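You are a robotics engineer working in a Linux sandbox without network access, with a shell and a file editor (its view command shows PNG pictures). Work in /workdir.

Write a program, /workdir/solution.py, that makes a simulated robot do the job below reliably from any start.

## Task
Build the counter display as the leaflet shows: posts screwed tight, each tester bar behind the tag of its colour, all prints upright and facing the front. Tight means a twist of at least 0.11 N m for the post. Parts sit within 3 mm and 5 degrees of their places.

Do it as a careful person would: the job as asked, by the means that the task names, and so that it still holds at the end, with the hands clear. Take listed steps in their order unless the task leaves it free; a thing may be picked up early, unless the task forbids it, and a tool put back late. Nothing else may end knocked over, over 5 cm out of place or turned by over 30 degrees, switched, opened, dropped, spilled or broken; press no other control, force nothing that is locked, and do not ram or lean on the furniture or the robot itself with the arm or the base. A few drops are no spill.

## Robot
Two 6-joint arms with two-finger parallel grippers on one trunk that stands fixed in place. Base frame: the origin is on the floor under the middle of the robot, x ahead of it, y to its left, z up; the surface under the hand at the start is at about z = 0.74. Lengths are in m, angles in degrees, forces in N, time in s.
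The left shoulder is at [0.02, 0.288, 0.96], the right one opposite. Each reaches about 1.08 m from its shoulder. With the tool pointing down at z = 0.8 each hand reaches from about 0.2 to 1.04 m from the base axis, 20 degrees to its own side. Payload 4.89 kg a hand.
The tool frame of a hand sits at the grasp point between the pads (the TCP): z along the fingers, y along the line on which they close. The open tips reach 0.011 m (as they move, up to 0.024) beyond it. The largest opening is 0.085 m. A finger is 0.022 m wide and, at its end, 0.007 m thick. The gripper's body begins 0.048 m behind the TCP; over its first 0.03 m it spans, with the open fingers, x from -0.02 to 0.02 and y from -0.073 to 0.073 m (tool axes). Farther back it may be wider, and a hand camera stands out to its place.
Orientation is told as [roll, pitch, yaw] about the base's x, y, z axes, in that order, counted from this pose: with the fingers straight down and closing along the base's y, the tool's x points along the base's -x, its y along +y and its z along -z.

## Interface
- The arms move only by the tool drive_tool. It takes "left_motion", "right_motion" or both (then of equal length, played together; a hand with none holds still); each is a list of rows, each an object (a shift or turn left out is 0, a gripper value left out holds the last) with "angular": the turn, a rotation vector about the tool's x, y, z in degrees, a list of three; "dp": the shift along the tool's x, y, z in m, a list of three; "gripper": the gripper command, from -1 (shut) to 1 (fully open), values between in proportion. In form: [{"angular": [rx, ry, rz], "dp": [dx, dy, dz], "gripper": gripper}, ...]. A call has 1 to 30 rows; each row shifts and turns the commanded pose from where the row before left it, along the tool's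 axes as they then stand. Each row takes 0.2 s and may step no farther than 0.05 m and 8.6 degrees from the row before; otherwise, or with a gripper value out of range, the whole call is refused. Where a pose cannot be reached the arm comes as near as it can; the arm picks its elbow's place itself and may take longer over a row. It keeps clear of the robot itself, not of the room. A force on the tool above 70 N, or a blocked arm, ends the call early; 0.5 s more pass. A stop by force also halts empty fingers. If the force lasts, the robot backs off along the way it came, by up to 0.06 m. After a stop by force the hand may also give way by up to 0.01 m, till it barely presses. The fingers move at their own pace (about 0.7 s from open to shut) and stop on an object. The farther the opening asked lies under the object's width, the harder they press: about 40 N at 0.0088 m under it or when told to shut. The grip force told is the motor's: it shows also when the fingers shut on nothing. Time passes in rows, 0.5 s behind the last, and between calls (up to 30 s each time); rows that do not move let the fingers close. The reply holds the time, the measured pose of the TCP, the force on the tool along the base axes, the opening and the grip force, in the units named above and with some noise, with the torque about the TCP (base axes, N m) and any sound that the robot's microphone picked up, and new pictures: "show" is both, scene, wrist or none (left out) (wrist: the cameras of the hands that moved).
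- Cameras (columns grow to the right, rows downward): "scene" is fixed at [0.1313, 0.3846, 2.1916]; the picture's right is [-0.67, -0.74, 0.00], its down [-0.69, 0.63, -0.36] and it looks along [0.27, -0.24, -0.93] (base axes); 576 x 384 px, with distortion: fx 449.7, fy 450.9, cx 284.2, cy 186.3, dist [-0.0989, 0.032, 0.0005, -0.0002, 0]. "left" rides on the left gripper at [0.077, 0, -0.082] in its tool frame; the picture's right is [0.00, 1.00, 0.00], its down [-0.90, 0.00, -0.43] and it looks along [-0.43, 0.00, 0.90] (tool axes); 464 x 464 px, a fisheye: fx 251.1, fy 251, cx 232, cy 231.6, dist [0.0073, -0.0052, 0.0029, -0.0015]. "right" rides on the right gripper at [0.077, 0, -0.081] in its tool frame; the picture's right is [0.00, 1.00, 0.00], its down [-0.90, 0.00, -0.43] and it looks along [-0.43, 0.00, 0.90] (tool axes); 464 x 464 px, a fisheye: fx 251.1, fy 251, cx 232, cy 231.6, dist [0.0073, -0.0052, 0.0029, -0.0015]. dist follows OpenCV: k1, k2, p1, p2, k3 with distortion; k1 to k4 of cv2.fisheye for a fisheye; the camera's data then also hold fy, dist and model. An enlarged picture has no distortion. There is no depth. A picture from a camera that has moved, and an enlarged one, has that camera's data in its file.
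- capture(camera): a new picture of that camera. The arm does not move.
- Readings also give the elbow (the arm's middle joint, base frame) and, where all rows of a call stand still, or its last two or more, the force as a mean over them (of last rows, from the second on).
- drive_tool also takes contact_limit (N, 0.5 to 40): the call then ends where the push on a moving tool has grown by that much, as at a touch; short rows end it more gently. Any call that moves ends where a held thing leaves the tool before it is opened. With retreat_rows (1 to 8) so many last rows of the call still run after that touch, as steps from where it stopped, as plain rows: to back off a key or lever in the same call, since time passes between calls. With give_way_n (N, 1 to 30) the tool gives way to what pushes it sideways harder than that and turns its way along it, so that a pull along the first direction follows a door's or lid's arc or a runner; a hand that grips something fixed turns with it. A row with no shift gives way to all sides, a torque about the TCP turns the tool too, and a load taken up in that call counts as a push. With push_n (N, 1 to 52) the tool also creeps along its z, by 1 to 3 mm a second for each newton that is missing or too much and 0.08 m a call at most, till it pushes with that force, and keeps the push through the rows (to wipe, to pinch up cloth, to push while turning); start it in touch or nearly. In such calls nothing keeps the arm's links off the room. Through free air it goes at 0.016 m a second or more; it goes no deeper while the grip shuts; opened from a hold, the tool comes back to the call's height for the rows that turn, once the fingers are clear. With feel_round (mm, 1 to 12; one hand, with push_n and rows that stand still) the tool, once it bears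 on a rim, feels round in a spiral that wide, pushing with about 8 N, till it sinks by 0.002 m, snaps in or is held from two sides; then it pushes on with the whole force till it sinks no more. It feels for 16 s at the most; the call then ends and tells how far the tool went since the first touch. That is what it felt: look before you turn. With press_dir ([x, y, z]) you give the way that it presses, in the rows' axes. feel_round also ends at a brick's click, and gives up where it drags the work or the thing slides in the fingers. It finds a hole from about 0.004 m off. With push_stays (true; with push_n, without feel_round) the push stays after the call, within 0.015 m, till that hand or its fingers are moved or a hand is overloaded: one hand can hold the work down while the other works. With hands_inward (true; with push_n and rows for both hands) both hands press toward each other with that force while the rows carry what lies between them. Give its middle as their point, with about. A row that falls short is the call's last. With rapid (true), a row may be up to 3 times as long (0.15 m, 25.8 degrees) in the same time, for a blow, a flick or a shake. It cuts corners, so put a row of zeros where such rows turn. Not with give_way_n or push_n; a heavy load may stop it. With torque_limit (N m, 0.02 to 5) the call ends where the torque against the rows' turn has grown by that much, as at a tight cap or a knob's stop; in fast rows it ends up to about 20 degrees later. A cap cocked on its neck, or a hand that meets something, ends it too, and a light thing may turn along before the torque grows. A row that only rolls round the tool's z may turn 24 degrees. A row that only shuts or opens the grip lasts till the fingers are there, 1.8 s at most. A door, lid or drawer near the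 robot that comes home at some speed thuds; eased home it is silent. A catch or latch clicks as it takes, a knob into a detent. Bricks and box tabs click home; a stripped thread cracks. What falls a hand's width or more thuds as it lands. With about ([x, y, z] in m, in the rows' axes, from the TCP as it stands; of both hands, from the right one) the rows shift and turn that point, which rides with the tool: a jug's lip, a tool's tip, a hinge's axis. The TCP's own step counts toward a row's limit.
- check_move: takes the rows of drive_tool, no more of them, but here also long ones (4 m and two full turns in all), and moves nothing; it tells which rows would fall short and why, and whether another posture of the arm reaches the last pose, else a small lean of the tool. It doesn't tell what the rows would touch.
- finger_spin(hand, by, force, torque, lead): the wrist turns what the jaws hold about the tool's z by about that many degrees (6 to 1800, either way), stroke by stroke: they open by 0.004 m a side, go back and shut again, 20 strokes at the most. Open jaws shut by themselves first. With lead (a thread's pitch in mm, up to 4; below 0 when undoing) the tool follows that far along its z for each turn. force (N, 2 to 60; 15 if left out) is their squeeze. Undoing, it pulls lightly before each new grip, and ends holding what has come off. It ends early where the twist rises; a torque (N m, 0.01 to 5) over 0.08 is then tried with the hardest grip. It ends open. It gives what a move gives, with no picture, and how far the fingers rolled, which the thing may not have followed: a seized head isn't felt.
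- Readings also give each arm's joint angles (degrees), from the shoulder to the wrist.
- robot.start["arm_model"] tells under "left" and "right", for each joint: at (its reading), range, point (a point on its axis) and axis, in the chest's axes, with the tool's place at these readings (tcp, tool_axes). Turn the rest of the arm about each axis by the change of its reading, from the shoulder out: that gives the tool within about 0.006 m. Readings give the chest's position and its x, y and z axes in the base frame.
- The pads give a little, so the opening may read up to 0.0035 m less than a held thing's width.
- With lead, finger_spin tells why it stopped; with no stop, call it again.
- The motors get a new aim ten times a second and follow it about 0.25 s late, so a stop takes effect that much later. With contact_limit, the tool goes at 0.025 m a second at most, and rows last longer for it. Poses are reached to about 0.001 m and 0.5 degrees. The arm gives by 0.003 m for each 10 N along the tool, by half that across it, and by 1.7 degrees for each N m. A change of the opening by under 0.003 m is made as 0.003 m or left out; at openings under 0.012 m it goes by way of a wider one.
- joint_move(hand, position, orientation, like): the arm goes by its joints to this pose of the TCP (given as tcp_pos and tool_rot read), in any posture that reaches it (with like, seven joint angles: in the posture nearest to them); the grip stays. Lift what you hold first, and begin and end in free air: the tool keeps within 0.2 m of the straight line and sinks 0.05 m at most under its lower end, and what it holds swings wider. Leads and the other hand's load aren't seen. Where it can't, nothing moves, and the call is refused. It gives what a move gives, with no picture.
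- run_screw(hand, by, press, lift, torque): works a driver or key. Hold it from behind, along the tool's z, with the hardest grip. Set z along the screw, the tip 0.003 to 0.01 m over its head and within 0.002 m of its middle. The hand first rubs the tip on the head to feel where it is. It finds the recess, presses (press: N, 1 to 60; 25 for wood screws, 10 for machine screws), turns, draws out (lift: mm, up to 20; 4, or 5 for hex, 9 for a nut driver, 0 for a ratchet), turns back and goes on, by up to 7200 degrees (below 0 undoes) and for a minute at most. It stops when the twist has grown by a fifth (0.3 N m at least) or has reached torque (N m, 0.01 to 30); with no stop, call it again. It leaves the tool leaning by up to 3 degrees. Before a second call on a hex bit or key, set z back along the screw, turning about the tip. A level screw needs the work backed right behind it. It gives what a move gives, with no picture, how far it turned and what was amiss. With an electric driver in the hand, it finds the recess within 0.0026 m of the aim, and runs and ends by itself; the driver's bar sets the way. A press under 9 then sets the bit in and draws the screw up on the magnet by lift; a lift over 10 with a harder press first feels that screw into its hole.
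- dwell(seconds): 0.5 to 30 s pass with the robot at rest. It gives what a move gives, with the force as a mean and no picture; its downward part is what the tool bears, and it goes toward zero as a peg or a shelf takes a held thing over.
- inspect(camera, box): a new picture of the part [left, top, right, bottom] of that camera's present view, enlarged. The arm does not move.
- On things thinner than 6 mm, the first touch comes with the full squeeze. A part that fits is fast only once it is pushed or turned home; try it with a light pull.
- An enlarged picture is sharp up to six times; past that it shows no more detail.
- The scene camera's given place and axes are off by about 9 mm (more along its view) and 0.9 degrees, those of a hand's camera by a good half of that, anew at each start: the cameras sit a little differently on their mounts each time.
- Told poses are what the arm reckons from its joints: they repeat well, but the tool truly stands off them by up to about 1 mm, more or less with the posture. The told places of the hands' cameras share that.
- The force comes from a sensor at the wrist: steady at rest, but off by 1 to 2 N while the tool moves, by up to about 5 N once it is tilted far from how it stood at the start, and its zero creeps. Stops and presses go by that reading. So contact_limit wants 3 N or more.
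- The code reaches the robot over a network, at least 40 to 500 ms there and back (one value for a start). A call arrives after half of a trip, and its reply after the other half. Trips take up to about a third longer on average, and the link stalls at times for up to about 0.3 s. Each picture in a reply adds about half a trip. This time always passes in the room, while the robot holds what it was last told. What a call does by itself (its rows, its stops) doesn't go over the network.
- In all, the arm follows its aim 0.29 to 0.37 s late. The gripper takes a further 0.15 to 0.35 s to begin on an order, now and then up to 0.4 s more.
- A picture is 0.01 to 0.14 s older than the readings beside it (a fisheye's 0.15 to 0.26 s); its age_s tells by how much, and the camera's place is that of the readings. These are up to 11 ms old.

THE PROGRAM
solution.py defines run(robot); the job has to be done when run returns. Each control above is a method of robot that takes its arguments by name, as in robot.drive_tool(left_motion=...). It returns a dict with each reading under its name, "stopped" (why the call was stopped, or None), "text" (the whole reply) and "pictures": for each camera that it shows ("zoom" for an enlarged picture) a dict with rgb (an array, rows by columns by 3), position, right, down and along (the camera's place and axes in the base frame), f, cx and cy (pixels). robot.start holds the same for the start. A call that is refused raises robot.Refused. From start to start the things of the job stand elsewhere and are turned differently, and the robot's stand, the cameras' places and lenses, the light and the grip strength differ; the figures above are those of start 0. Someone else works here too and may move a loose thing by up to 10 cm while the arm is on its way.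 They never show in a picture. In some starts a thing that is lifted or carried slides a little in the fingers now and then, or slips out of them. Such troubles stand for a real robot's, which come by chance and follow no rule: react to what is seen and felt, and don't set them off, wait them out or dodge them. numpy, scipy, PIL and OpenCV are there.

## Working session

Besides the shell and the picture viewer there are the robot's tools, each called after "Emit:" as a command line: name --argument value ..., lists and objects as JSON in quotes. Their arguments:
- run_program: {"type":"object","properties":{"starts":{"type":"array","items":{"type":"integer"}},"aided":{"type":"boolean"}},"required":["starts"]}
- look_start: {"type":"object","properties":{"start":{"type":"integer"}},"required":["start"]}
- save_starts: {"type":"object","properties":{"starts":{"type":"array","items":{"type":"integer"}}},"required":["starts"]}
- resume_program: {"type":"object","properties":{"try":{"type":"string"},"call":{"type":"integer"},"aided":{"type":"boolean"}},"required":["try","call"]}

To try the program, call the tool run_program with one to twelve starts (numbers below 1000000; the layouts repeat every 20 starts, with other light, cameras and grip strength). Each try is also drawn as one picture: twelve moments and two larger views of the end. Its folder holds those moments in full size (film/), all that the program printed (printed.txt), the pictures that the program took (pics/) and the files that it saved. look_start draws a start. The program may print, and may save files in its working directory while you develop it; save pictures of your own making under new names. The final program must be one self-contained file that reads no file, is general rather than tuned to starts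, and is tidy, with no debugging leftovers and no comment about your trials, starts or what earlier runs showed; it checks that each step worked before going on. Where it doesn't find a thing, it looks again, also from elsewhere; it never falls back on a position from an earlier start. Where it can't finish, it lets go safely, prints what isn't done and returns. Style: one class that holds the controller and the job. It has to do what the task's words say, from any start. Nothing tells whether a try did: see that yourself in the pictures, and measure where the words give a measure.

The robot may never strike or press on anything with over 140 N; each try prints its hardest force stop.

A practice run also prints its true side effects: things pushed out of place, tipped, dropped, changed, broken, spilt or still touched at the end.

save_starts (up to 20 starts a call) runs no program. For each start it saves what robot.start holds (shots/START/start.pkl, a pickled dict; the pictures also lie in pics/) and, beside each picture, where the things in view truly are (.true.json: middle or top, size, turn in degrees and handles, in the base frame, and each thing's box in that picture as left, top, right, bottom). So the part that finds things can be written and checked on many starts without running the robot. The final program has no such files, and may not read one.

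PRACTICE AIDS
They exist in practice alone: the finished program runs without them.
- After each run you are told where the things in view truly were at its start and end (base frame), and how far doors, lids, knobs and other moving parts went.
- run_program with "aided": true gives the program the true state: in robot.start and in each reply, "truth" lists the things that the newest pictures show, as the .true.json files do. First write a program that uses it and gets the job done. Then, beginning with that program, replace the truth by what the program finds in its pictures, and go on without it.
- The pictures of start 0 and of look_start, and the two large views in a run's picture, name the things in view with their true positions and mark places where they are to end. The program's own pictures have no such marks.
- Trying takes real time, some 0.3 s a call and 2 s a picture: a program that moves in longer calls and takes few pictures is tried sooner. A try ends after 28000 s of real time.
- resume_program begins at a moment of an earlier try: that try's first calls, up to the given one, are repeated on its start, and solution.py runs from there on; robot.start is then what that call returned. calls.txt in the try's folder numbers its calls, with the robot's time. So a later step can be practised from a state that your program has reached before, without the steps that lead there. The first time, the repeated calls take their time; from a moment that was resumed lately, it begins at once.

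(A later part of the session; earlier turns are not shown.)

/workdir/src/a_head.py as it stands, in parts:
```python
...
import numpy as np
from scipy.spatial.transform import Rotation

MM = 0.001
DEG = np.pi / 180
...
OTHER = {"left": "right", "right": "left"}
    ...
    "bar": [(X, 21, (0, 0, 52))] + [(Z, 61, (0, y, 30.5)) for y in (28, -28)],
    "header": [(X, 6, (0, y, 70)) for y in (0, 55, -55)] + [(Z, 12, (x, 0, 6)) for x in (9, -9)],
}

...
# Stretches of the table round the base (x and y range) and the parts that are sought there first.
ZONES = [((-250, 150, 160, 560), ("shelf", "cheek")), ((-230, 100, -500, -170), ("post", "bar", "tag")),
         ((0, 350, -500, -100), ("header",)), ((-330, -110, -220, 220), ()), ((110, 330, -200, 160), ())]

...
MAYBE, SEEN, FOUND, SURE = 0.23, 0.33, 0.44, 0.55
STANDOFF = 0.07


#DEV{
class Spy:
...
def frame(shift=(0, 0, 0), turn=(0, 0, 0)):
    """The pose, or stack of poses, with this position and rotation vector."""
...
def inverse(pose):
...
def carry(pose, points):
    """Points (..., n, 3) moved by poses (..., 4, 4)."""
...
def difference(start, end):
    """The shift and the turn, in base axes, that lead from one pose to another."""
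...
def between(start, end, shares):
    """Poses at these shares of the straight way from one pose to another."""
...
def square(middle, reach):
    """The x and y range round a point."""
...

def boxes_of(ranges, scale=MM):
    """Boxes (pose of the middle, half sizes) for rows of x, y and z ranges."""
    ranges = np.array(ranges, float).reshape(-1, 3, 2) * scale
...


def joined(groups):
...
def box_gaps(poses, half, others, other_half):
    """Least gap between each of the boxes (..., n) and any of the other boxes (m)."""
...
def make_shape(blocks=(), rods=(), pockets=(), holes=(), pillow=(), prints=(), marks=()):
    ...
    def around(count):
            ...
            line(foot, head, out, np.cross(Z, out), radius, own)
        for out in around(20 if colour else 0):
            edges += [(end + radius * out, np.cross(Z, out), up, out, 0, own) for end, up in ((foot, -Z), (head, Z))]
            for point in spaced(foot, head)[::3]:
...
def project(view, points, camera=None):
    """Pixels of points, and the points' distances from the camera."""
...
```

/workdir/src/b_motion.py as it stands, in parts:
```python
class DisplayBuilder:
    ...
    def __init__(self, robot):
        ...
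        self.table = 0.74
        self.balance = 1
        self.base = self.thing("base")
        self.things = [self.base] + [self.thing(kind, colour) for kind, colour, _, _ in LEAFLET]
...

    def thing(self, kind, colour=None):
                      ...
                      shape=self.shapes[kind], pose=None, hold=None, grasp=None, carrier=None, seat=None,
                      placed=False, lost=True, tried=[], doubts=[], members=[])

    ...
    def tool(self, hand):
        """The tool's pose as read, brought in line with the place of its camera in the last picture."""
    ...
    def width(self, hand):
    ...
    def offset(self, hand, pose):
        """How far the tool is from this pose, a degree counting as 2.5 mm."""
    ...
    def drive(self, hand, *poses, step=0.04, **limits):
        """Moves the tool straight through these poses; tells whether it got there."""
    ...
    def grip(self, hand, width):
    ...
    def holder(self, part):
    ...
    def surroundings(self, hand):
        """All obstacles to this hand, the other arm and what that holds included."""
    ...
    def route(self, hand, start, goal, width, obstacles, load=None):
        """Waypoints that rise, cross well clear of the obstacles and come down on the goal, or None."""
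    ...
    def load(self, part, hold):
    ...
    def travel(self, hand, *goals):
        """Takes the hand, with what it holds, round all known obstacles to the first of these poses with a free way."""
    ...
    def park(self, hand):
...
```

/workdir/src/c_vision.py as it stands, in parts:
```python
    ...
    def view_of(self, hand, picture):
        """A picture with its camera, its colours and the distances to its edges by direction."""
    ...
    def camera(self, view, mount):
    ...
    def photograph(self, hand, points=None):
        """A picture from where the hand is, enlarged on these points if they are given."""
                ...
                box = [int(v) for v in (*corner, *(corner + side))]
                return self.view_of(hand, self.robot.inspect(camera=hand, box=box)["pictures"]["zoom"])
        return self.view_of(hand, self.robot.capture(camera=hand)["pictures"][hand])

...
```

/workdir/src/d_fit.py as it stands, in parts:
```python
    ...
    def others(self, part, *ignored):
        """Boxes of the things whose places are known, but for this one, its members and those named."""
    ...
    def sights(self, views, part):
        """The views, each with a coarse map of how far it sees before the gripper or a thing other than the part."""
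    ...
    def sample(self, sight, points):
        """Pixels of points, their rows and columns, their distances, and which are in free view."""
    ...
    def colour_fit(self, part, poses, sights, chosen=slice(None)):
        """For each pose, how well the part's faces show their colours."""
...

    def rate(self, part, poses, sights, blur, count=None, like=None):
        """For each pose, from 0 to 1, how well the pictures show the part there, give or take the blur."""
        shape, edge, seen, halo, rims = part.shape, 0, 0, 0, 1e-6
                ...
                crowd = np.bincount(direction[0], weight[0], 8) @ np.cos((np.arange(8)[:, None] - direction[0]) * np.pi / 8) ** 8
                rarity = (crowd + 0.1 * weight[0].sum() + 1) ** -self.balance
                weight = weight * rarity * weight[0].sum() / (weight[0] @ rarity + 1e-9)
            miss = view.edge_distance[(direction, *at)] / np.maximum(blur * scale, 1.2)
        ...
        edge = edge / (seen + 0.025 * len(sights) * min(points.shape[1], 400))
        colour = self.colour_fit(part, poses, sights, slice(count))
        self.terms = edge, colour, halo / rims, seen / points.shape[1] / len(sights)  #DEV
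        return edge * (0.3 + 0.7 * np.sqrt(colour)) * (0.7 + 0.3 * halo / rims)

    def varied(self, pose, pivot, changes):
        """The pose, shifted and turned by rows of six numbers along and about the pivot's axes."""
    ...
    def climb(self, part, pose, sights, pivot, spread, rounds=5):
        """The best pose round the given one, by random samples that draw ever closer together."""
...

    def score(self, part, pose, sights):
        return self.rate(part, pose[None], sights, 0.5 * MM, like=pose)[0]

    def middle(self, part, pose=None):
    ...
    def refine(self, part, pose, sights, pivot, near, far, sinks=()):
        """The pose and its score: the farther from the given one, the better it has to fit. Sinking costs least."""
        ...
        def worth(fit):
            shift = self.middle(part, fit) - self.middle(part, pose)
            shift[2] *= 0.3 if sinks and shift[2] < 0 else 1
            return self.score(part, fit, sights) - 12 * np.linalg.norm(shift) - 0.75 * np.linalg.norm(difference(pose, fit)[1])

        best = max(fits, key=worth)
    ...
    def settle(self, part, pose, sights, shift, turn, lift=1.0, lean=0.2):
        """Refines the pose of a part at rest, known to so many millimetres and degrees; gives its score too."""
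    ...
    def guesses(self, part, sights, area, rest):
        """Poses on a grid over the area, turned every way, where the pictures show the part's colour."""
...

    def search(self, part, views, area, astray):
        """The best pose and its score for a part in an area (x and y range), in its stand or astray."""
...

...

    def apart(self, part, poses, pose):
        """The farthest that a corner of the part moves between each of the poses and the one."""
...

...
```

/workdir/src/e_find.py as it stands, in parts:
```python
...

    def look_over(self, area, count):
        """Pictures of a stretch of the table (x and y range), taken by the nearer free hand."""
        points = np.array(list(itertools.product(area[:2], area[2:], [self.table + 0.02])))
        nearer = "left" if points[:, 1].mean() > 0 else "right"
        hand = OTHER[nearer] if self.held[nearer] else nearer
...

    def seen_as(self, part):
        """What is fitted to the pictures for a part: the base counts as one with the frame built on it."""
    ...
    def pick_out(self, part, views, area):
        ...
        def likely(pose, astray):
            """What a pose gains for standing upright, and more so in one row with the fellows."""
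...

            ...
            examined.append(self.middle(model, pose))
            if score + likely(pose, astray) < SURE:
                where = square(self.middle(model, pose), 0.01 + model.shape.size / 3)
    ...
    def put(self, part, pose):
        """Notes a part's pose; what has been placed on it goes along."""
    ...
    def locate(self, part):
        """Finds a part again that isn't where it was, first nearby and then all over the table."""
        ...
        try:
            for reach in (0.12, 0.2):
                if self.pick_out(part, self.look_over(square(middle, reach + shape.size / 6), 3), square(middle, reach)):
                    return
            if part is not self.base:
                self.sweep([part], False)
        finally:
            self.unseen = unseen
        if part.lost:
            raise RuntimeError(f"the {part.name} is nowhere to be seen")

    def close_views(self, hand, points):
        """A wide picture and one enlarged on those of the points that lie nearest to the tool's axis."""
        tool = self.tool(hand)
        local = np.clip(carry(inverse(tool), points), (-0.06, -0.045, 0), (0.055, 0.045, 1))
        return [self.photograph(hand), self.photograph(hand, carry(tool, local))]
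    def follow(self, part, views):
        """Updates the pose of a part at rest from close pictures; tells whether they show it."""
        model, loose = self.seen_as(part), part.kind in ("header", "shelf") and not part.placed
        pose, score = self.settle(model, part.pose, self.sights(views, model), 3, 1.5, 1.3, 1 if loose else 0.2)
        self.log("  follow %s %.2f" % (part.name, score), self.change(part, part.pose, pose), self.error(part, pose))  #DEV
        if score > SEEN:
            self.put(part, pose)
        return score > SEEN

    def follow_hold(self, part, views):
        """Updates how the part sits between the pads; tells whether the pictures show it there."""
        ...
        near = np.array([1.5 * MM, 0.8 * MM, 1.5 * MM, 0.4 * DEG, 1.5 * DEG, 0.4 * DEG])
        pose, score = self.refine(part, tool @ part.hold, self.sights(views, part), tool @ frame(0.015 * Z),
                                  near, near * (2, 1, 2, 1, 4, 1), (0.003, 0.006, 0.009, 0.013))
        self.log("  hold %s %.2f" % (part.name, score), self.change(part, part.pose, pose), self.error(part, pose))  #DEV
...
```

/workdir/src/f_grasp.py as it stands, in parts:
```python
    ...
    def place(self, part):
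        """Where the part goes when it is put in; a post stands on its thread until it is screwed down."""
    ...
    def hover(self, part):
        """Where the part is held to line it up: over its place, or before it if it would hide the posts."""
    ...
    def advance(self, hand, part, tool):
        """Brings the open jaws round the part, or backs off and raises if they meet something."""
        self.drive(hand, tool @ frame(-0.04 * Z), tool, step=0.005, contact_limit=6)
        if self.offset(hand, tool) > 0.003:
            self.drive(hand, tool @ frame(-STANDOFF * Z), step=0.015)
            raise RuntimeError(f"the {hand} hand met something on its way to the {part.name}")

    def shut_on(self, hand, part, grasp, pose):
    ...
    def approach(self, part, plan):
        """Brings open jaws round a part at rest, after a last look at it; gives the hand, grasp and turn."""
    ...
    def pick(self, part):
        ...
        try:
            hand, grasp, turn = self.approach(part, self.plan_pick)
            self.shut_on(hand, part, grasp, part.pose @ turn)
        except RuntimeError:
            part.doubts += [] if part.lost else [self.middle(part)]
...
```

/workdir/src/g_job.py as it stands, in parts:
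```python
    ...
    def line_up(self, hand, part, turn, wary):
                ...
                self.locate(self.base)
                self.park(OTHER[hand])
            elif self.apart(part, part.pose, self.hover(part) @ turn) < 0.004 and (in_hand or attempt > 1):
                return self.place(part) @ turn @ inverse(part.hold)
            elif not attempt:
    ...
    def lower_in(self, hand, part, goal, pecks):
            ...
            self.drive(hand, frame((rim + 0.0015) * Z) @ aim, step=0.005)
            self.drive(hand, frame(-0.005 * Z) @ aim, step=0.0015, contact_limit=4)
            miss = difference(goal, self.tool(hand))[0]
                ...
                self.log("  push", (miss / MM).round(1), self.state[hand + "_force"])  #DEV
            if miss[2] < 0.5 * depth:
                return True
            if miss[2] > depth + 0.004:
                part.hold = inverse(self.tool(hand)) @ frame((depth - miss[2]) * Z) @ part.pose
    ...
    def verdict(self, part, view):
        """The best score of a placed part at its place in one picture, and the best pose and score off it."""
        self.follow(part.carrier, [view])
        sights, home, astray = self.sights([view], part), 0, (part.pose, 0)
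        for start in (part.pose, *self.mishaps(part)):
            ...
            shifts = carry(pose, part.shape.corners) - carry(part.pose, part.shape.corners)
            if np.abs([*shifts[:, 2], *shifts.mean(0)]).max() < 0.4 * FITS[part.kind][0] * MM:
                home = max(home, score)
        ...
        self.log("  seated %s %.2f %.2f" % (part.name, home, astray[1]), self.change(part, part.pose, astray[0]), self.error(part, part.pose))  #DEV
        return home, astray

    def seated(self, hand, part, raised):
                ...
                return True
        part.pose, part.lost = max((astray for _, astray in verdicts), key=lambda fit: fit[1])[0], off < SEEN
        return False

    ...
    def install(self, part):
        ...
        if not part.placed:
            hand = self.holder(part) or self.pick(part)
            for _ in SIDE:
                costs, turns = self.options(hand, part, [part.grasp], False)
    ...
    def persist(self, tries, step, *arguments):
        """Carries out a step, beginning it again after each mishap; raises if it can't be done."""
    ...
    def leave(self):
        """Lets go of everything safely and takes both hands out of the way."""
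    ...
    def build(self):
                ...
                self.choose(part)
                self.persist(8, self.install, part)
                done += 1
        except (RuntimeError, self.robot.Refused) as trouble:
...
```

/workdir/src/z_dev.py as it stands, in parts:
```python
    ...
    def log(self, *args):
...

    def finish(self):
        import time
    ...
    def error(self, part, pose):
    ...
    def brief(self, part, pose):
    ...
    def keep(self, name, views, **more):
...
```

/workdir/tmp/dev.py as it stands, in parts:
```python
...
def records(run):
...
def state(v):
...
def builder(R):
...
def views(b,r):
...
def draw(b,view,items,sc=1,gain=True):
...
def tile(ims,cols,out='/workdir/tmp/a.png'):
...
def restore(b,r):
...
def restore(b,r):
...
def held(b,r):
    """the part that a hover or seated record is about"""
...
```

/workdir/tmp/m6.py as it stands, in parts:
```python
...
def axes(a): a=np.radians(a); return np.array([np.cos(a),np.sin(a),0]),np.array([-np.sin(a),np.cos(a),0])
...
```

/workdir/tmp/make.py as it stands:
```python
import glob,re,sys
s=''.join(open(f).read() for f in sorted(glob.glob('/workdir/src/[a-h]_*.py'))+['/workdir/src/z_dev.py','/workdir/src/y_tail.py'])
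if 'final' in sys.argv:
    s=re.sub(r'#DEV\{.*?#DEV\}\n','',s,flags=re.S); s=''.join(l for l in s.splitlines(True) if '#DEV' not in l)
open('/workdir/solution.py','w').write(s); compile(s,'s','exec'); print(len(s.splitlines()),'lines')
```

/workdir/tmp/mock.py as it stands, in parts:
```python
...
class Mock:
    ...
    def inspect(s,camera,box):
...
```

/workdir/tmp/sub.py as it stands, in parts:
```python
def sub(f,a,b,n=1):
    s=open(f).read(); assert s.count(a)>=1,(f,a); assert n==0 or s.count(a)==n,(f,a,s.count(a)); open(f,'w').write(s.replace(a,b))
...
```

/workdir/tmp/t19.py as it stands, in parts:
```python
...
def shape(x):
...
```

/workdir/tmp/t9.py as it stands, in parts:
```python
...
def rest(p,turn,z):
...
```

```bash
cd /workdir/tmp; cat > e5.py <<'EOF'
from sub import *
sub(B,"        self.balance = 1\n","")
sub(D,'''                rarity = (crowd + 0.1 * weight[0].sum() + 1) ** -self.balance
''','''                rarity = 1 / (crowd + 0.1 * weight[0].sum() + 1)
''')
sub(D,'''    def rate(self, part, poses, sights, blur, count=None, like=None):
        """For each pose, from 0 to 1, how well the pictures show the part there, give or take the blur."""''','''    def rate(self, part, poses, sights, blur, count=None, like=None, coloured=True):
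        """For each pose, from 0 to 1, how well the pictures show the part there, give or take the blur.

        Where all poses are like a given one, hidden edges don't count, and those of a rare direction count more.
        """''')
sub(D,'''        colour = self.colour_fit(part, poses, sights, slice(count))
''','''        if not coloured:
            return 0.75 * edge
        colour = self.colour_fit(part, poses, sights, slice(count))
''')
sub(D,'''    def score(self, part, pose, sights):
        return self.rate(part, pose[None], sights, 0.5 * MM, like=pose)[0]''','''    def score(self, part, pose, sights, coloured=True):
        return self.rate(part, pose[None], sights, 0.5 * MM, None, pose, coloured)[0]''')
sub(D,'''            shift = self.middle(part, fit) - self.middle(part, pose)
            shift[2] *= 0.3 if sinks and shift[2] < 0 else 1
            return self.score(part, fit, sights) - 12 * np.linalg.norm(shift) - 0.75 * np.linalg.norm(difference(pose, fit)[1])
''','''            shift = (self.middle(part, fit) - self.middle(part, pose)) / MM
            sunk = max(-shift[2], 0) * bool(sinks)
            aside = np.linalg.norm(shift + sunk * Z)
            return (self.score(part, fit, sights, False) - 0.04 * aside ** 2 / (4 + aside) - 0.002 * sunk
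                    - 0.007 * min(sunk, 3) - 0.75 * np.linalg.norm(difference(pose, fit)[1]))
''')
sub(E_,'''        pose, score = self.refine(part, tool @ part.hold, self.sights(views, part), tool @ frame(0.015 * Z),
                                  near, near * (2, 1, 2, 1, 4, 1), (0.003, 0.006, 0.009, 0.013))''','''        sinks = [sink * MM for sink in (3, 6, 9, 13, 17, 21, 25) if sink * MM < 0.2 * part.shape.size]
        pose, score = self.refine(part, tool @ part.hold, self.sights(views, part), tool @ frame(0.015 * Z),
                                  near, near * (2, 1, 2, 1, 4, 1), sinks)''')
sub(A,'''        for out in around(20 if colour else 0):
''','''        for out in around(0 if colour else 12):
            edges.append((head + (radius - 0.9) * out - 0.9 * Z, np.cross(Z, out), Z, out, 0.9, own))
        for out in around(20 if colour else 0):
''')
sub(E_,"            if score + likely(pose, astray) < SURE:","            if astray or score + likely(pose, astray) < SURE:")
sub(G,'''        self.follow(part.carrier, [view])
        sights,''','''        before = part.carrier.pose
        self.follow(part.carrier, [view])
        sights,''')
sub(G,'''            if np.abs([*shifts[:, 2], *shifts.mean(0)]).max() < 0.4''','''            if np.abs([*shifts[:, 2], *shifts.mean(0) / 2]).max() < 0.4''')
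sub(G,'''        return home, astray
''','''        self.put(part.carrier, before)
        return home, astray
''')
sub(F,'''        self.drive(hand, tool @ frame(-0.04 * Z), tool, step=0.005, contact_limit=6)
        if self.offset(hand, tool) > 0.003:
            self.drive(hand, tool @ frame(-STANDOFF * Z), step=0.015)
            raise RuntimeError(f"the {hand} hand met something on its way to the {part.name}")
''','''        for way in ([tool @ frame(-0.04 * Z), tool], [tool]):
            self.drive(hand, *way, step=0.005, contact_limit=6)
            if self.offset(hand, tool) < 0.003:
                return
            self.log("  !advance", self.state["stopped"], *[(v / MM).round(1) for v in difference(self.tool(hand), tool)], self.state[hand + "_force"])  #DEV
        self.drive(hand, tool @ frame(-STANDOFF * Z), step=0.015)
        raise RuntimeError(f"the {hand} hand met something on its way to the {part.name}")
''')
sub(G,"self.drive(hand, frame(-0.005 * Z) @ aim, step=0.0015, contact_limit=4)","self.drive(hand, frame(-0.014 * Z) @ aim, step=0.0015, contact_limit=4)")
sub(G,'''            if miss[2] < 0.5 * depth:
                return True
''','''            if miss[2] < 0.5 * depth:
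                return True
''')
EOF
python e5.py; cat > t38.py <<'EOF'
from dev import *
ims=[]
R=records('027_start82'); b=builder(R); b.log=lambda *a:print(*a)
for r in [r for r in R if r['name']=='hover' and r['part']=='cheek' and r['clock']>270][:1]:
    p=held(b,r); b.robot.truth=r['truth']; b.held[r['hand']]=p; V=views(b,r); b.follow_hold(p,V); ims.append(cv2.resize(draw(b,V[1],[(p,p.pose)],2)[:600,170:770],(464,464),interpolation=cv2.INTER_AREA))
R=records('027_start98'); b=builder(R); b.log=lambda *a:print(*a)
for r in [r for r in R if r['name']=='seated' and r['part']=='charcoal tag'][:3]:
    p=held(b,r); b.robot.truth=r['truth']; V=views(b,r); b.verdict(p,V[0])
R=records('027_start84'); b=builder(R); b.log=lambda *a:print(*a)
r=[r for r in R if r['name']=='over' and r['clock']>240][0]; restore(b,r); V=views(b,r); print(r['area']); ims+=[draw(b,v,[]) for v in V]
tile([cv2.resize(i,(360,360),interpolation=cv2.INTER_AREA) for i in ims],4)
EOF
python t38.py
```

```text
  hold cheek 0.36 [-0.6  0.7  0.6] [-0.4  0.7 -0.2] | err [ 0.1 -0.3  0.4] y-90.0 t0
  follow shelf 0.60 [-1.2  0.7 -0.7] [ 0.  -0.   0.2] | err [-1.4 -1.1  1.6] y-90.0 t0
  seated charcoal tag 0.62 0.38 [ 0.6 -0.4 10.1] [-0.9  2.7 -1. ] | err [-2.5 -0.1  2.3] y-90.0 t0
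  follow shelf 0.62 [ 0.2 -0.   0.5] [ 0.  -0.1 -0.1] | err [-0.6  3.6  1.6] y-90.0 t0
  seated charcoal tag 0.70 0.44 [-2.8 -2.   5.9] [10.9  0.7  2.4] | err [-1.6  4.6  2.2] y-90.0 t0
  follow shelf 0.65 [-0.1 -5.  -0.5] [ 0.1 -0.1  0.1] | err [-0.7 -0.9  1.3] y-90.0 t0
  seated charcoal tag 0.69 0.45 [-0.9 -0.6 10.4] [ 0.8 -3.2  0.5] | err [-1.7  0.1  1.9] y-90.0 t0
[ 0.59  0.94 -0.52 -0.12]
```

View /workdir/tmp/a.png

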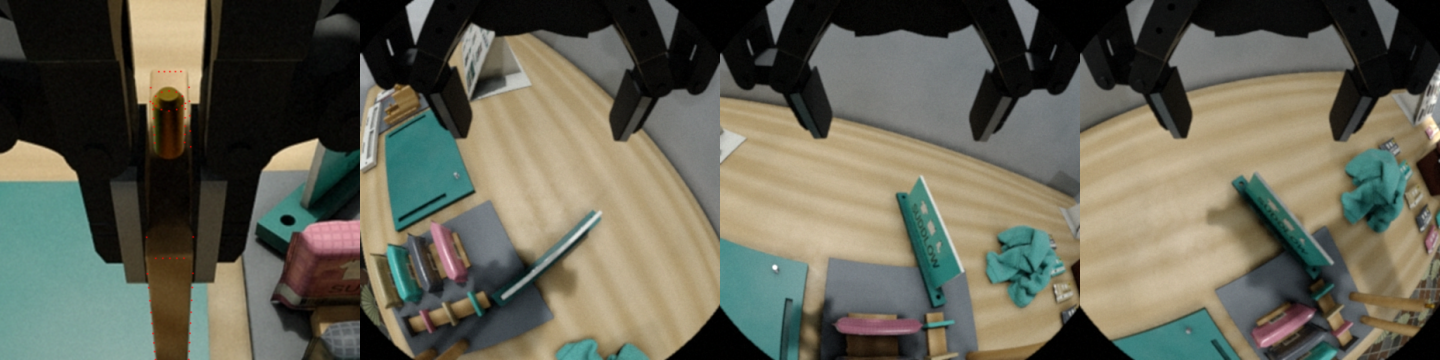

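```bash
cd /workdir/tmp; cat > e6.py <<'EOF'
from sub import *
sub(A,'''ZONES = [((-250, 150, 160, 560), ("shelf", "cheek")), ((-230, 100, -500, -170), ("post", "bar", "tag")),
         ((0, 350, -500, -100), ("header",)), ((-330, -110, -220, 220), ()), ((110, 330, -200, 160), ())]''','''ZONES = [((-250, 150, 160, 560), ("shelf", "cheek")), ((0, 350, -500, -100), ("header",)),
         ((-230, 100, -500, -170), ("post", "bar", "tag")), ((-330, -110, -220, 220), ()), ((110, 330, -200, 160), ())]''')
sub(A,"from scipy.spatial.transform import Rotation\n","from scipy import ndimage\nfrom scipy.spatial.transform import Rotation\n")
sub(A,"STANDOFF = 0.07\n","STANDOFF = 0.07\nCELL = 0.004\n")
sub(A,'''def boxes_of(''','''def best_of(poses, count, measure):
    """So many of the poses with the highest measure, the best first."""
    values = [measure(poses[i:i + 4000]) for i in range(0, len(poses), 4000)]
    return poses[np.argsort(-np.concatenate([[], *values]))[:count]]


def boxes_of(''')
sub(A,'''    "header": [(X, 6, (0, y, 70)) for y in (0, 55, -55)] + [(Z, 12, (x, 0, 6)) for x in (9, -9)],''','''    "header": [(X, 6, (0, y, 70)) for y in (0, 55, -55)] + [(Z, 12, (x, 0, 6)) for x in (9, -9)]
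    + [(X, 26, (0, 0, 4))],''')
sub(B,"placed=False, lost=True, tried=[]","placed=False, lost=True, askew=False, before=None, tried=[]")
s=open(D).read()
a=s.index('    def search('); b=s.index('    def apart(')
s=s[:a]+'''    def shortlist(self, part, poses, sights, lift, lean, allowed=lambda poses: poses):
        """Out of many rough poses, the three different ones that fit best when improved by so much lift and lean."""
        poses = best_of(poses, 6000, lambda some: self.rate(part, some, sights, 0.004, 30))
        poses = allowed(best_of(poses, 3000, lambda some: self.rate(part, some, sights, 0.003, 90)))
        spread, found = [0.003, 0.003, lift * MM, lean * DEG, lean * DEG, 0.008 / part.shape.size], []
        while len(poses) and len(found) < 10:
            pose = self.climb(part, poses[0], sights, frame(self.middle(part, poses[0])), spread, 3)
            found.append((pose, self.rate(part, pose[None], sights, 1.5 * MM, like=pose)[0]))
            poses = poses[self.apart(part, poses, poses[0]) > 0.012]
        return [pose for pose, _ in sorted(found, key=lambda entry: -entry[1])[:3]]

    def flips(self, part, pose):
        """The pose, and the part in the same spot but half round each of its axes."""
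        return self.varied(pose, pose @ frame(part.shape.middle), np.pi * np.array([[0, 0, 0, *axis] for axis in (0 * Z, Z, Y, X)]))

    def doubt(self, part, pose):
        """What a fit loses for lying where the part was sought in vain."""
        return 0.06 * sum(np.linalg.norm(self.middle(part, pose) - spot) < 0.012 for spot in part.doubts)

    def search(self, part, views, area, astray):
        """The best pose and its score for a part in an area (x and y range), in its stand or astray."""
        known, sights, rests = self.others(part), self.sights(views, part), self.rests(part, astray)

        def vacant(poses, slack=0.006):
            if not known or part.kind == "base":
                return poses
            return poses[box_gaps(poses[:, None] @ part.shape.boxes[0], part.shape.boxes[1], *joined(known)).min(1) > -slack]

        poses = best_of(np.concatenate([self.guesses(part, sights, area, rest) for rest in rests]),
                        60000 if part.shape.size < 0.1 else 25000, lambda some: self.colour_fit(part, some, sights, slice(14)))
        lift, lean, result = 3 if astray or part.kind == "base" else 1, 2.5 * (part.kind in ("header", "shelf")), (None, 0)
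        for pose in self.shortlist(part, poses, sights, lift, lean, vacant):
            for flipped in self.flips(part, pose)[:3]:
                if any(flipped[2, :3] @ rest[2, :3] > 0.9 for rest in rests):
                    fit, score = self.settle(part, flipped, sights, 1.5, 1, lift / 2, max(lean, 0.1))
                    score -= self.doubt(part, fit)
                    sunk = part.kind != "base" and carry(fit, part.shape.corners)[:, 2].min() < self.table - 0.007
                    if score > result[1] and len(vacant(fit[None], 0.003)) and not sunk:
                        result = fit, score
        return result

'''+s[b:]
open(D,'w').write(s)
sub(C,'''                return self.view_of(hand, self.robot.inspect(camera=hand, box=box)["pictures"]["zoom"])
''','''                return self.view_of(hand, self.robot.inspect(camera=hand, box=box)["pictures"]["zoom"])
''')
sub(E_,'''    def look_over(self, area, count):
        """Pictures of a stretch of the table (x and y range), taken by the nearer free hand."""
        points = np.array(list(itertools.product(area[:2], area[2:], [self.table + 0.02])))
''','''    def corners_of(self, area, height=0.02):
        return np.array(list(itertools.product(area[:2], area[2:], [self.table + height])))

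    def look_over(self, area, count, height=0.02):
        """Pictures of a stretch (x and y range) at a height over the table, taken by the nearer free hand."""
        points = self.corners_of(area, height)
''')
sub(E_,'''        try:
            for reach in (0.12, 0.2):
''','''        try:
            if part.before and self.trace(part):
                return
            for reach in (0.12, 0.2):
''')
sub(E_,'''        model, loose = self.seen_as(part), part.kind in ("header", "shelf") and not part.placed
        pose, score = self.settle(model, part.pose, self.sights(views, model), 3, 1.5, 1.3, 1 if loose else 0.2)
''','''        model, loose = self.seen_as(part), (part.askew or part.kind in ("header", "shelf")) and not part.placed
        pose, score = self.settle(model, part.pose, self.sights(views, model), 3, 1.5, 1.3, 1 if loose else 0.2)
        found = score > (MAYBE if loose and part.askew else SEEN)
''')
sub(E_,'''        if score > SEEN:
            self.put(part, pose)
        return score > SEEN
''','''        if found:
            self.put(part, pose)
        return found
''')
sub(G,'''            hand = self.holder(part) or self.pick(part)
''','''            hand = self.holder(part) or self.pick(part)
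''')
sub(F,'''        try:
            hand, grasp, turn = self.approach(part, self.plan_pick)
''','''        if part.lost:
            self.locate(part)
        if not part.before:
            self.watch(part)
        try:
            hand, grasp, turn = self.approach(part, self.plan_pick)
''')
sub(G,'''        part.pose, part.lost = max((astray for _, astray in verdicts), key=lambda fit: fit[1])[0], off < SEEN
''','''        part.pose = max((astray for _, astray in verdicts), key=lambda fit: fit[1])[0]
        part.lost, part.askew = off < FOUND, True
''')
open('/workdir/src/e_trace.py','w').write('''
    # ------------------------------------------------------------------ tracing a part that has fallen

    def watch(self, part):
        """Takes overviews of the part's way to its place, to compare with if it should fall."""
        ends = np.array([self.middle(part), self.middle(part, self.place(part))])[:, :2]
        area = np.ravel([ends.min(0) - 0.13, ends.max(0) + 0.13], "F")
        part.before = Record(pose=part.pose, area=area, views=self.look_over(area, 3))

    def look_again(self, before):
        """Takes the same overviews anew."""
        views = []
        for view in before.views:
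            self.park(OTHER[view.hand])
            self.grip(view.hand, 0.085)
            self.travel(view.hand, view.tool)
            views.append(self.photograph(view.hand, self.corners_of(before.area)))
        return views

    def novelty(self, part, old, new):
        """How much each pixel of a picture differs from an older one, from 0 to 1; NaN where the part was then."""
        rays = new.rays @ new.camera[:3, :3].T
        floor = new.camera[:3, 3] + rays * (new.camera[2, 3] - self.table) / np.maximum(-rays[..., 2:], 0.3)
        warp = cv2.resize(np.float32(project(old, floor)[0]), new.hues.shape[1::-1])
        then, around = cv2.remap(old.hues, warp, None, cv2.INTER_LINEAR), np.ones((3, 3))
        then += np.median(new.hues - then, axis=(0, 1))
        excess = (new.hues - np.clip(new.hues, cv2.erode(then, around), cv2.dilate(then, around))) / (0.05, 0.05, 0.22)
        vacated = np.zeros(then.shape[:2], np.uint8)
        for corners in carry(part.before.pose, part.shape.corners).reshape(-1, 8, 3):
            cv2.fillConvexPoly(vacated, cv2.convexHull(np.int32(project(new, corners)[0].round())), 1)
        return np.where(cv2.dilate(vacated, around, iterations=3), np.nan, 1 - np.exp(-(excess ** 2).sum(2)))

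    def new_space(self, part, views):
        """Cells over the table, and how surely each holds something new; NaN where too few pictures show it."""
        x0, x1, y0, y1 = part.before.area + (-0.15, 0.15, -0.15, 0.15)
        cells = np.moveaxis(np.mgrid[x0:x1:CELL, y0:y1:CELL, self.table + CELL / 2:self.table + 0.33:CELL], 0, -1)
        least, seen = np.ones(cells.shape[:3]), 0
        for old, sight in zip(part.before.views, self.sights(views, part)):
            _, at, _, free = self.sample(sight, cells)
            novelty = np.where(free, self.novelty(part, old, sight[0])[at], np.nan)
            least, seen = np.fmin(least, novelty), seen + np.isfinite(novelty)
        return cells, np.where((seen > 1) | (least < 0.3), least, np.nan)

    def filling(self, part, origin, space, lump):
        """Poses, turned any way, in which the part fills a lump of the new space."""
        shape, pick = part.shape, self.random.integers
        space = np.pad(ndimage.maximum_filter(np.nan_to_num(space, nan=0.5), 2), 1)
        probes = np.concatenate([shape.spot[:20], shape.point[:20]])

        def fill(poses, step=1):
            index = np.clip((carry(poses, probes[::step]) - origin) / CELL + 2, 0, np.array(space.shape) - 1)
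            return space[tuple(np.moveaxis(index.astype(int), -1, 0))].mean(1)

        yaws = frame(turn=np.arange(90)[:, None] * 4 * DEG * Z)
        level = (yaws[:, None] @ frame(turn=np.array([0 * Z, 90 * X, -90 * X, 90 * Y, -90 * Y, 180 * Y]) * DEG)).reshape(-1, 4, 4)
        result = []
        for turns in (level, frame(turn=Rotation.random(20000, random_state=self.random).as_rotvec())):
            poses = turns[pick(len(turns), size=600000)]
            poses[:, :3, 3] = 0
            anchors = carry(poses, shape.spot[pick(len(shape.spot), size=(len(poses), 1))])[:, 0]
            poses[:, :3, 3] = lump[pick(len(lump), size=len(poses))] - anchors
            poses = best_of(best_of(poses, 40000, lambda some: fill(some, 4)), 6000, fill)
            for spread in (0.005, 0.003):
                steps = self.random.normal(size=(2, 12, len(poses), 3)) * spread
                middle = frame(shape.middle)
                tried = poses @ middle @ frame(steps[0], steps[1] * 2 / shape.size * (turns is not level)) @ inverse(middle)
                poses = tried[np.argmax([fill(some) for some in tried], axis=0), np.arange(len(poses))]
                result.append(poses)
        return np.concatenate(result), fill

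    def fit_lump(self, part, views, origin, space, lump):
        """The part's best pose in a lump of the new space, and its score."""
        sights, (poses, fill) = self.sights(views, part), self.filling(part, origin, space, lump)
        lean, fits = min(0.008 / part.shape.size / DEG, 6), []
        for pose in self.shortlist(part, poses, sights, 3, lean):
            for flipped in self.flips(part, pose):
                fit, score = self.settle(part, flipped, sights, 1.5, lean / 2, 1.5, lean / 2)
                fits.append((fit, score * (0.5 + 0.5 * fill(fit[None])[0]) - self.doubt(part, fit)))
        return max(fits, key=lambda fit: fit[1])

    def lumps(self, cells, space):
        """The few largest lumps of new space, as their cells."""
        solid = space > 0.6
        labels = ndimage.label(ndimage.maximum_filter(solid, 4))[0] * solid
        sizes = np.bincount(labels[solid], minlength=1)
        return [cells[labels == label] for label in np.argsort(-sizes)[:3] if sizes[label] > 8]

    def trace(self, part):
        """Finds the part, however it lies, where the overviews have changed. Tells whether it is there."""
        overviews, unseen, best = self.look_again(part.before), self.unseen, (None, MAYBE)
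        self.keep("before", part.before.views, part=part.name, pose=part.before.pose, area=part.before.area)  #DEV
        self.keep("again", overviews, part=part.name)  #DEV
        cells, space = self.new_space(part, overviews)
        lumps = self.lumps(cells, space)
        self.unseen = [boxes_of([np.ravel([lump.min(0), lump.max(0)], "F")], 1) for lump in lumps]
        for lump in lumps:
            middle = (lump.min(0) + lump.max(0)) / 2
            views = self.look_over(square(middle, 0.02 + part.shape.size / 2), 4, middle[2] - self.table)
            pose, score = self.fit_lump(part, views or overviews, cells[0, 0, 0], space, lump)
            self.log("  trace %s %.2f" % (part.name, score), len(lump), self.brief(part, pose), self.error(part, pose))  #DEV
            best = max(best, (pose, score), key=lambda fit: fit[1])
            if best[1] > SEEN:
                break
        self.unseen = unseen
        if best[0] is not None:
            part.pose, part.lost, part.askew = best[0], False, True
        return not part.lost
''')
# DEV drop hook
sub(G,'''        self.park(OTHER[hand])
        for pecks in (5, 9, 16):''','''        self.park(OTHER[hand])
        self.sabotage(hand, part, turn)  #DEV
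        for pecks in (5, 9, 16):''')
sub(Z,'''    def finish(self):''','''    DROP = 0

    def sabotage(self, hand, part, turn):
        if getattr(part, "dropped", False) or np.random.default_rng().random() >= self.DROP:
            return
        part.dropped, self.troubles = True, 0
        goal = self.hover(part) @ turn @ inverse(part.hold)
        way = self.route(hand, self.tool(hand), goal, self.width(hand), self.surroundings(hand), self.load(part, part.hold))
        if way:
            way = np.concatenate([between(a, b, np.linspace(0, 1, 2 + int(np.linalg.norm(a[:3, 3] - b[:3, 3]) / 0.02))[1:]) for a, b in zip([self.tool(hand)] + way, way)])
            self.drive(hand, *way[:np.random.default_rng().integers(2, len(way) + 1)])
            self.log("  DROP", part.name, self.brief(part, part.pose))
            self.held[hand], part.lost = None, True
            self.grip(hand, self.width(hand) + 0.004)
            self.grip(hand, 0)
            raise RuntimeError("dropped on purpose")

    def finish(self):''')
sub(G,'''                self.persist(8, self.install, part)
''','''                if self.DROP and part.kind in ("tag", "bar", "post"):  #DEV
                    try: self.persist(8, self.install, part)  #DEV
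                    except RuntimeError: self.log("  GIVEN UP", part.name); self.leave()  #DEV
                    continue  #DEV
                self.persist(8, self.install, part)
''')
sub(E_,'''            if part is not self.base:
                self.sweep''','''            if self.DROP: raise RuntimeError("nowhere")  #DEV
            if part is not self.base:
                self.sweep''')
EOF
python e6.py; sed -i 's/^    DROP = 0$/    DROP = 1/' ../src/z_dev.py; python make.py; cat > t39.py <<'EOF'
from dev import *
R=records('027_start89'); b=builder(R); b.log=lambda *a:print(*a)
r=[r for r in R if r['name']=='over' and r['clock']>282][0]; p=[t for t in restore(b,r) or b.things if t.kind=='cheek' and not t.placed][0]; V=views(b,r)
p.before=NS(pose=p.pose,area=r['area'],views=V)
t=time.time(); cells,space=b.new_space(p,V); print(cells.shape,time.time()-t,b.lumps(cells,space))
d=np.linalg.norm(cells-[0.572,-0.191,0.793],axis=-1); space=np.where(d<0.075,1.,0); L=b.lumps(cells,space)
t=time.time(); f,s=b.fit_lump(p,V,cells[0,0,0],space,L[0]); print(time.time()-t,s,b.brief(p,f))
EOF
python t39.py
```

```text
1683 lines
(149, 149, 83, 3) 1.3841886520385742 []
20.66372776031494 0.5858378574205658 [ 572.4 -191.1  795.1] [46.3 -1.7 -2. ]
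```

Emit:
run_program --starts '[101,106]' --aided true

```text
start 101: the program ran to its end; ended at 4493 s after 1359 calls; force stops 0; side effects: none; picture: runs/028_start101/film.png
truly, at the start (base frame, m): stepped cheek middle [0.507, 0.425, 0.801], turned -84.0 degrees; stepped cheek middle [0.512, 0.378, 0.801], turned -84.0 degrees; display shelf middle [0.488, 0.586, 0.757], turned 6.0 degrees; tester soap bar middle [0.449, -0.125, 0.78], turned -90.0 degrees; scent tag middle [0.561, -0.226, 0.763], turned -90.0 degrees; tester soap bar middle [0.561, -0.125, 0.78], turned -90.0 degrees; scent tag middle [0.449, -0.226, 0.763], turned -90.0 degrees; display shelf middle [0.498, 0.499, 0.757], turned 6.0 degrees; tester soap bar middle [0.505, -0.125, 0.78], turned -90.0 degrees; scent tag middle [0.393, -0.226, 0.763], turned -90.0 degrees; tester soap bar middle [0.393, -0.125, 0.78], turned -90.0 degrees; scent tag middle [0.505, -0.226, 0.763], turned -90.0 degrees; header sign middle [0.71, -0.148, 0.791], turned -134.0 degrees; post middle [0.408, -0.293, 0.851], turned 90.0 degrees; post middle [0.488, -0.293, 0.851], turned 90.0 degrees; goods board middle [0.508, -0.185, 0.751], turned -90.0 degrees
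truly, at the end (base frame, m): stepped cheek middle [0.521, -0.007, 0.797], turned -90.0 degrees; stepped cheek middle [0.522, 0.267, 0.797], turned -90.0 degrees; display shelf middle [0.558, 0.133, 0.85], turned -90.0 degrees; tester soap bar middle [0.497, 0.192, 0.811], turned -90.0 degrees; scent tag middle [0.54, -0.051, 0.75], turned 90.0 degrees; tester soap bar middle [0.497, 0.065, 0.811], turned -90.0 degrees; scent tag middle [0.465, 0.066, 0.795], turned -91.0 degrees; display shelf middle [0.485, 0.13, 0.783], turned -90.0 degrees; tester soap bar middle [0.568, 0.196, 0.874], turned -90.0 degrees; scent tag middle [0.421, -0.193, 0.751], turned -179.0 degrees; tester soap bar middle [0.569, 0.07, 0.881], turned 90.0 degrees; scent tag middle [0.538, 0.07, 0.865], turned 90.0 degrees; header sign middle [0.6, 0.059, 0.803], turned -89.0 degrees; post middle [0.625, 0.019, 0.861], turned -8.0 degrees; post middle [0.626, 0.239, 0.861], turned -155.0 degrees; shelf board middle [0.499, 0.493, 0.75], turned -84.0 degrees
Stopped: no hand can take the header to its place. Not done: shelf, shelf, mint tag, rose tag, charcoal tag, oat tag, mint bar, rose bar, charcoal bar, oat bar, header
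cpu 1245 pecks 43  TROUBLE dropped on purpose  !stop left stopped in row 22 (left hand): the held thing left the tool; [0.001 -0.045 -0.014] [-0.001 -0.003 -0.013] [0.537, 0.152, 0.9622] [0.2, 0.2, 2.4]  TROUBLE the cheek has left the fingers  TROUBLE dropped on purpose  TROUBLE dropped on purpose  TROUBLE dropped on purpose

start 106: the program ran to its end; ended at 1746 s after 500 calls; force stops 0; side effects: show shelf is still touched; picture: runs/028_start106/film.png
truly, at the start (base frame, m): stepped cheek middle [0.569, 0.344, 0.801], turned -83.0 degrees; stepped cheek middle [0.574, 0.298, 0.801], turned -83.0 degrees; display shelf middle [0.548, 0.505, 0.757], turned 7.0 degrees; tester soap bar middle [0.502, -0.167, 0.78], turned -90.0 degrees; scent tag middle [0.613, -0.269, 0.763], turned -90.0 degrees; tester soap bar middle [0.614, -0.168, 0.78], turned -90.0 degrees; scent tag middle [0.501, -0.268, 0.763], turned -90.0 degrees; display shelf middle [0.559, 0.418, 0.757], turned 7.0 degrees; tester soap bar middle [0.558, -0.167, 0.78], turned -90.0 degrees; scent tag middle [0.445, -0.268, 0.763], turned -90.0 degrees; tester soap bar middle [0.446, -0.167, 0.78], turned -90.0 degrees; scent tag middle [0.557, -0.268, 0.763], turned -90.0 degrees; header sign middle [0.773, -0.175, 0.791], turned -155.0 degrees; post middle [0.46, -0.335, 0.851], turned 90.0 degrees; post middle [0.54, -0.335, 0.851], turned 90.0 degrees; goods board middle [0.561, -0.228, 0.751], turned -90.0 degrees
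truly, at the end (base frame, m): stepped cheek middle [0.571, -0.057, 0.797], turned -90.0 degrees; stepped cheek middle [0.573, 0.215, 0.797], turned -90.0 degrees; display shelf middle [0.513, 0.422, 0.919], turned -90.0 degrees; tester soap bar middle [0.502, -0.167, 0.78], turned -90.0 degrees; tester soap bar middle [0.614, -0.168, 0.78], turned -90.0 degrees; scent tag middle [0.502, -0.268, 0.763], turned -90.0 degrees; display shelf middle [0.536, 0.079, 0.783], turned -90.0 degrees; tester soap bar middle [0.558, -0.168, 0.78], turned -90.0 degrees; scent tag middle [0.445, -0.268, 0.763], turned -90.0 degrees; tester soap bar middle [0.446, -0.167, 0.78], turned -90.0 degrees; header sign middle [0.773, -0.175, 0.791], turned -155.0 degrees; post middle [0.675, -0.031, 0.861], turned 157.0 degrees; post middle [0.676, 0.189, 0.861], turned 74.0 degrees; shelf board middle [0.56, 0.412, 0.75], turned -83.0 degrees; display base middle [0.594, 0.079, 0.756], turned -90.0 degrees; goods board middle [0.561, -0.228, 0.751], turned -90.0 degrees
Stopped: no free way for the left hand. Not done: post, shelf, shelf, mint tag, rose tag, charcoal tag, oat tag, mint bar, rose bar, charcoal bar, oat bar, header
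The left hand stays where it is: no free way for the left hand.
The right hand stays where it is: the right hand was stopped on its way.
cpu 494 pecks 17  TROUBLE dropped on purpose  TROUBLE dropped on purpose  TROUBLE dropped on purpose  TROUBLE dropped on purpose  TROUBLE dropped on purpose  TROUBLE the left hand met something on its way to the shelf
```

```bash
cd /workdir; grep -E "DROP|trace|TROUBLE|GIVEN|!|plan" runs/028_start101/log.txt | grep -v "on purpose\|cost 0.[0-3] " | sed 's/ along.*//; s/TROUBLE/T/' | cut -c1-112
```

```text
 272  DROP cheek [520.7 265. 842.] [0.1 0.1 -0.]
 316  trace cheek 0.55 3023 [521.6 267.4 796.9] [-0. 0. -0.4] | err [0.6 1.4 -0.1] y-90.0 t0
 432  !stop left stopped in row 22 (left hand): the held thing left the tool; [0.001 -0.045 -0.014] [-0.001 -0.0
 432  T the cheek has left the fingers
 473  trace cheek 0.48 5046 [513. 189.5 808.2] [0.1 -0.1 3.] | err [0. 1.5 -0.8] y-87.0 t0
 619  plan post right cost 0.4 width 0.022
 643  DROP post [608.1 178.1 966.9] [-0.4 0.3 82.7]
 698  trace post 0.52 3475 [608. 178. 861.2] [-0. -0.1 -52.] | err [1. 1. 0.2] y147.0 t0
 940  DROP post [623. 20.7 981.9] [0. -0.5 -150.1]
 993  trace post 0.52 5257 [503.8 84.4 770.3] [71.5 -68.8 -73.1] | err [0.8 1.4 1.3] y89.0 t90
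 993  plan post right cost 3.2 width 0.022
1242  DROP shelf [402. 358.9 895.3] [0.2 0. 59.8]
1286  trace shelf 0.72 21755 [381.7 355.6 760.5] [-3.4 -2.4 70.8] | err [-0.3 0.6 1.5] y-19.0 t4
1286  plan shelf left cost 0.4 width 0.056
1396  DROP shelf [472. 556.4 836.] [1. 0.2 89.6]
1443  trace shelf 0.57 4644 [471.9 557.2 756.4] [0. -0.4 89.6] | err [-0.1 1.2 -0.6] y0.0 t0
1564  DROP mint tag [512.8 -21.5 914.7] [0.1 0. -0.1]
1611  trace mint tag 0.75 1263 [539.5 -50.9 751.] [-14.2 89.3 -13.7] | err [-0.5 0.1 1.] y90.0 t90
1611  T no hand can take the mint tag to its place
1675  trace mint tag 0.69 1203 [539.6 -51. 751.2] [-14.4 89.3 -13.7] | err [-0.4 0. 1.2] y90.0 t90
1675  T no hand can take the mint tag to its place
1740  trace mint tag 0.62 1169 [539.5 -50.8 751.2] [117.5 18.8 117.8] | err [-0.5 0.2 1.2] y90.0 t90
1740  T no hand can take the mint tag to its place
1803  trace mint tag 0.41 1205 [539.6 -51.1 752.1] [120.4 19.4 115.5] | err [-0.4 -0.1 2.1] y90.0 t90
1803  T no hand can take the mint tag to its place
1803  GIVEN UP mint tag
1865  DROP rose tag [450.4 -171.6 855.] [0.1 0.2 0.2]
1911  trace rose tag 0.67 684 [451.1 -171.7 825.] [-0.3 0.4 0.3] | err [-0.9 0.3 1.] y-90.0 t0
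2021  DROP charcoal tag [403. -196.2 857.6] [0.2 0.1 0.9]
2069  trace charcoal tag 0.45 414 [419.5 -192.7 751.9] [67.5 62.8 -67.5] | err [-1.5 0.3 0.9] y-179.0 t90
2069  T no hand can take the charcoal tag to its place
2133  trace charcoal tag 0.37 345 [420.1 -192.8 751.7] [64.8 65.9 -71.2] | err [-0.9 0.2 0.7] y-179.0 t90
2133  T no hand can take the charcoal tag to its place
2198  trace charcoal tag 0.31 403 [420. -192.8 751.9] [64.7 -66.5 74.1] | err [-1. 0.2 0.9] y-179.0 t90
2235  trace charcoal tag 0.11 35 [165.4 -29.1 769.3] [-25.4 -66.7 36.4] | err [-255.6 163.9 18.3] y-179.0 t90
2277  trace charcoal tag 0.12 34 [156.1 -413.8 791.1] [11.1 -150. 54.] | err [-264.9 -220.8 40.1] y-179.0 t90
2277  T no hand can take the charcoal tag to its place
2344  trace charcoal tag 0.26 403 [419.7 -192.7 752.2] [67.4 -70.5 72.7] | err [-1.3 0.3 1.2] y-179.0 t90
2391  trace charcoal tag 0.20 47 [470.6 151.3 779.6] [-124.4 -7.6 125.] | err [5.6 86.3 -14.4] y-91.0 t0
2434  trace charcoal tag 0.16 35 [206.8 -294.2 845.9] [-118.5 -41.6 82.1] | err [-214.2 -101.2 94.9] y-179.0 t90
2434  T no hand can take the charcoal tag to its place
2434  GIVEN UP charcoal tag
2493  DROP oat tag [535. 55.2 941.9] [-0.1 -0.1 -0.4]
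2546  trace oat tag 0.62 447 [547.6 60.2 855.1] [-124.6 -0.7 129.9] | err [0.6 0.2 0.1] y-89.0 t90
2546  plan oat tag left cost 11.0 width 0.046
2768  DROP mint bar [483.6 112.3 916.9] [0. 0. -0.3]
2814  trace mint bar 0.59 4117 [483. 112.2 824.1] [-0.1 0.2 -2.8] | err [0. 1.2 2.1] y-92.0 t90
2863  !stop right stopped in row 6 (right hand): the held thing left the tool; [0. -0. 0.007] [0.001 0. -0.] [0.
2863  T the mint bar has left the fingers
2910  trace mint bar 0.61 4136 [482.5 112.3 823.7] [0.3 0.2 -3.1] | err [0.5 1.3 1.7] y-93.0 t90
3001  T the mint bar doesn't sit in its place
3054  trace mint bar 0.60 5669 [497.1 189.6 817.5] [-6.2 1.5 -0.6] | err [0.1 0.6 0.5] y-90.0 t90
3054  plan mint bar left cost 0.4 width 0.021
3142  plan rose bar left cost 0.4 width 0.021
3174  DROP rose bar [496.2 65.2 843.5] [-0. 0.1 -0.6]
3236  trace rose bar 0.57 3654 [497. 66.5 811.3] [-0.1 -2.7 0.2] | err [1. 1.5 1.3] y-89.0 t90
3236  plan rose bar right cost 0.4 width 0.021
3320  T the rose bar doesn't sit in its place
3370  trace rose bar 0.58 4051 [496.6 61.5 818.3] [-7. 0.5 -0.6] | err [-0.4 0.5 1.3] y-90.0 t90
3370  plan rose bar left cost 0.8 width 0.021
3474  DROP charcoal bar [525.1 -16.4 929.6] [0. 0.1 -0.1]
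3527  trace charcoal bar 0.47 4304 [493.4 -42.4 790.7] [21.6 -90.8 -48.5] | err [-0.6 -1.4 1.7] y-108.0 t136
3527  plan charcoal bar left cost 10.0 width 0.061
3616  trace charcoal bar 0.47 4368 [492.6 -41. 788.5] [21.6 -89.9 -46.] | err [-1.4 0. -0.5] y-108.0 t136
3616  plan charcoal bar left cost 10.2 width 0.061
3777  DROP oat bar [571.6 70.6 952.2] [-0.2 0.2 1.1]
3836  trace oat bar 0.52 3432 [571.7 71.9 880.8] [-1.5 1.8 180.] | err [0.7 0.9 -0.2] y-89.0 t90
3836  plan oat bar left cost 0.6 width 0.021
3962  DROP header [605.2 74.1 1051.9] [-0.7 0.7 -9.]
4015  trace header 0.40 7647 [599.6 60.1 803.7] [0.1 0.1 0.5] | err [-0.4 1.1 0.7] y-89.0 t0
4015  T no hand can take the header to its place
4102  trace header 0.35 7629 [599.5 60.1 804.3] [-0.1 -0. 0.4] | err [-0.5 1.1 1.3] y-89.0 t0
4102  T no hand can take the header to its place
4189  trace header 0.28 7706 [599.9 60.3 804.2] [0.4 -0.4 0.5] | err [-0.1 1.3 1.2] y-89.0 t0
4238  trace header 0.25 42 [561. 77.3 824.4] [-135.5 -11.6 108.7] | err [-39. 18.3 21.4] y-89.0 t0
4294  trace header 0.07 15 [371.8 -67. 969.8] [22. -103.3 127.5] | err [-228.2 -126. 166.8] y-89.0 t0
4294  T no hand can take the header to its place
4366  trace header 0.24 7614 [599.6 60.3 804.6] [-0. -0.1 0.5] | err [-0.4 1.3 1.6] y-89.0 t0
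4412  trace header 0.25 14 [558.8 105.1 823.1] [-126.5 -2.2 127.9] | err [-41.2 46.1 20.1] y-89.0 t0
4465  trace header 0.23 10 [582.8 72.9 803.1] [175.3 0.8 -0.1] | err [-17.2 13.9 0.1] y-89.0 t0
4465  T no hand can take the header to its place
```

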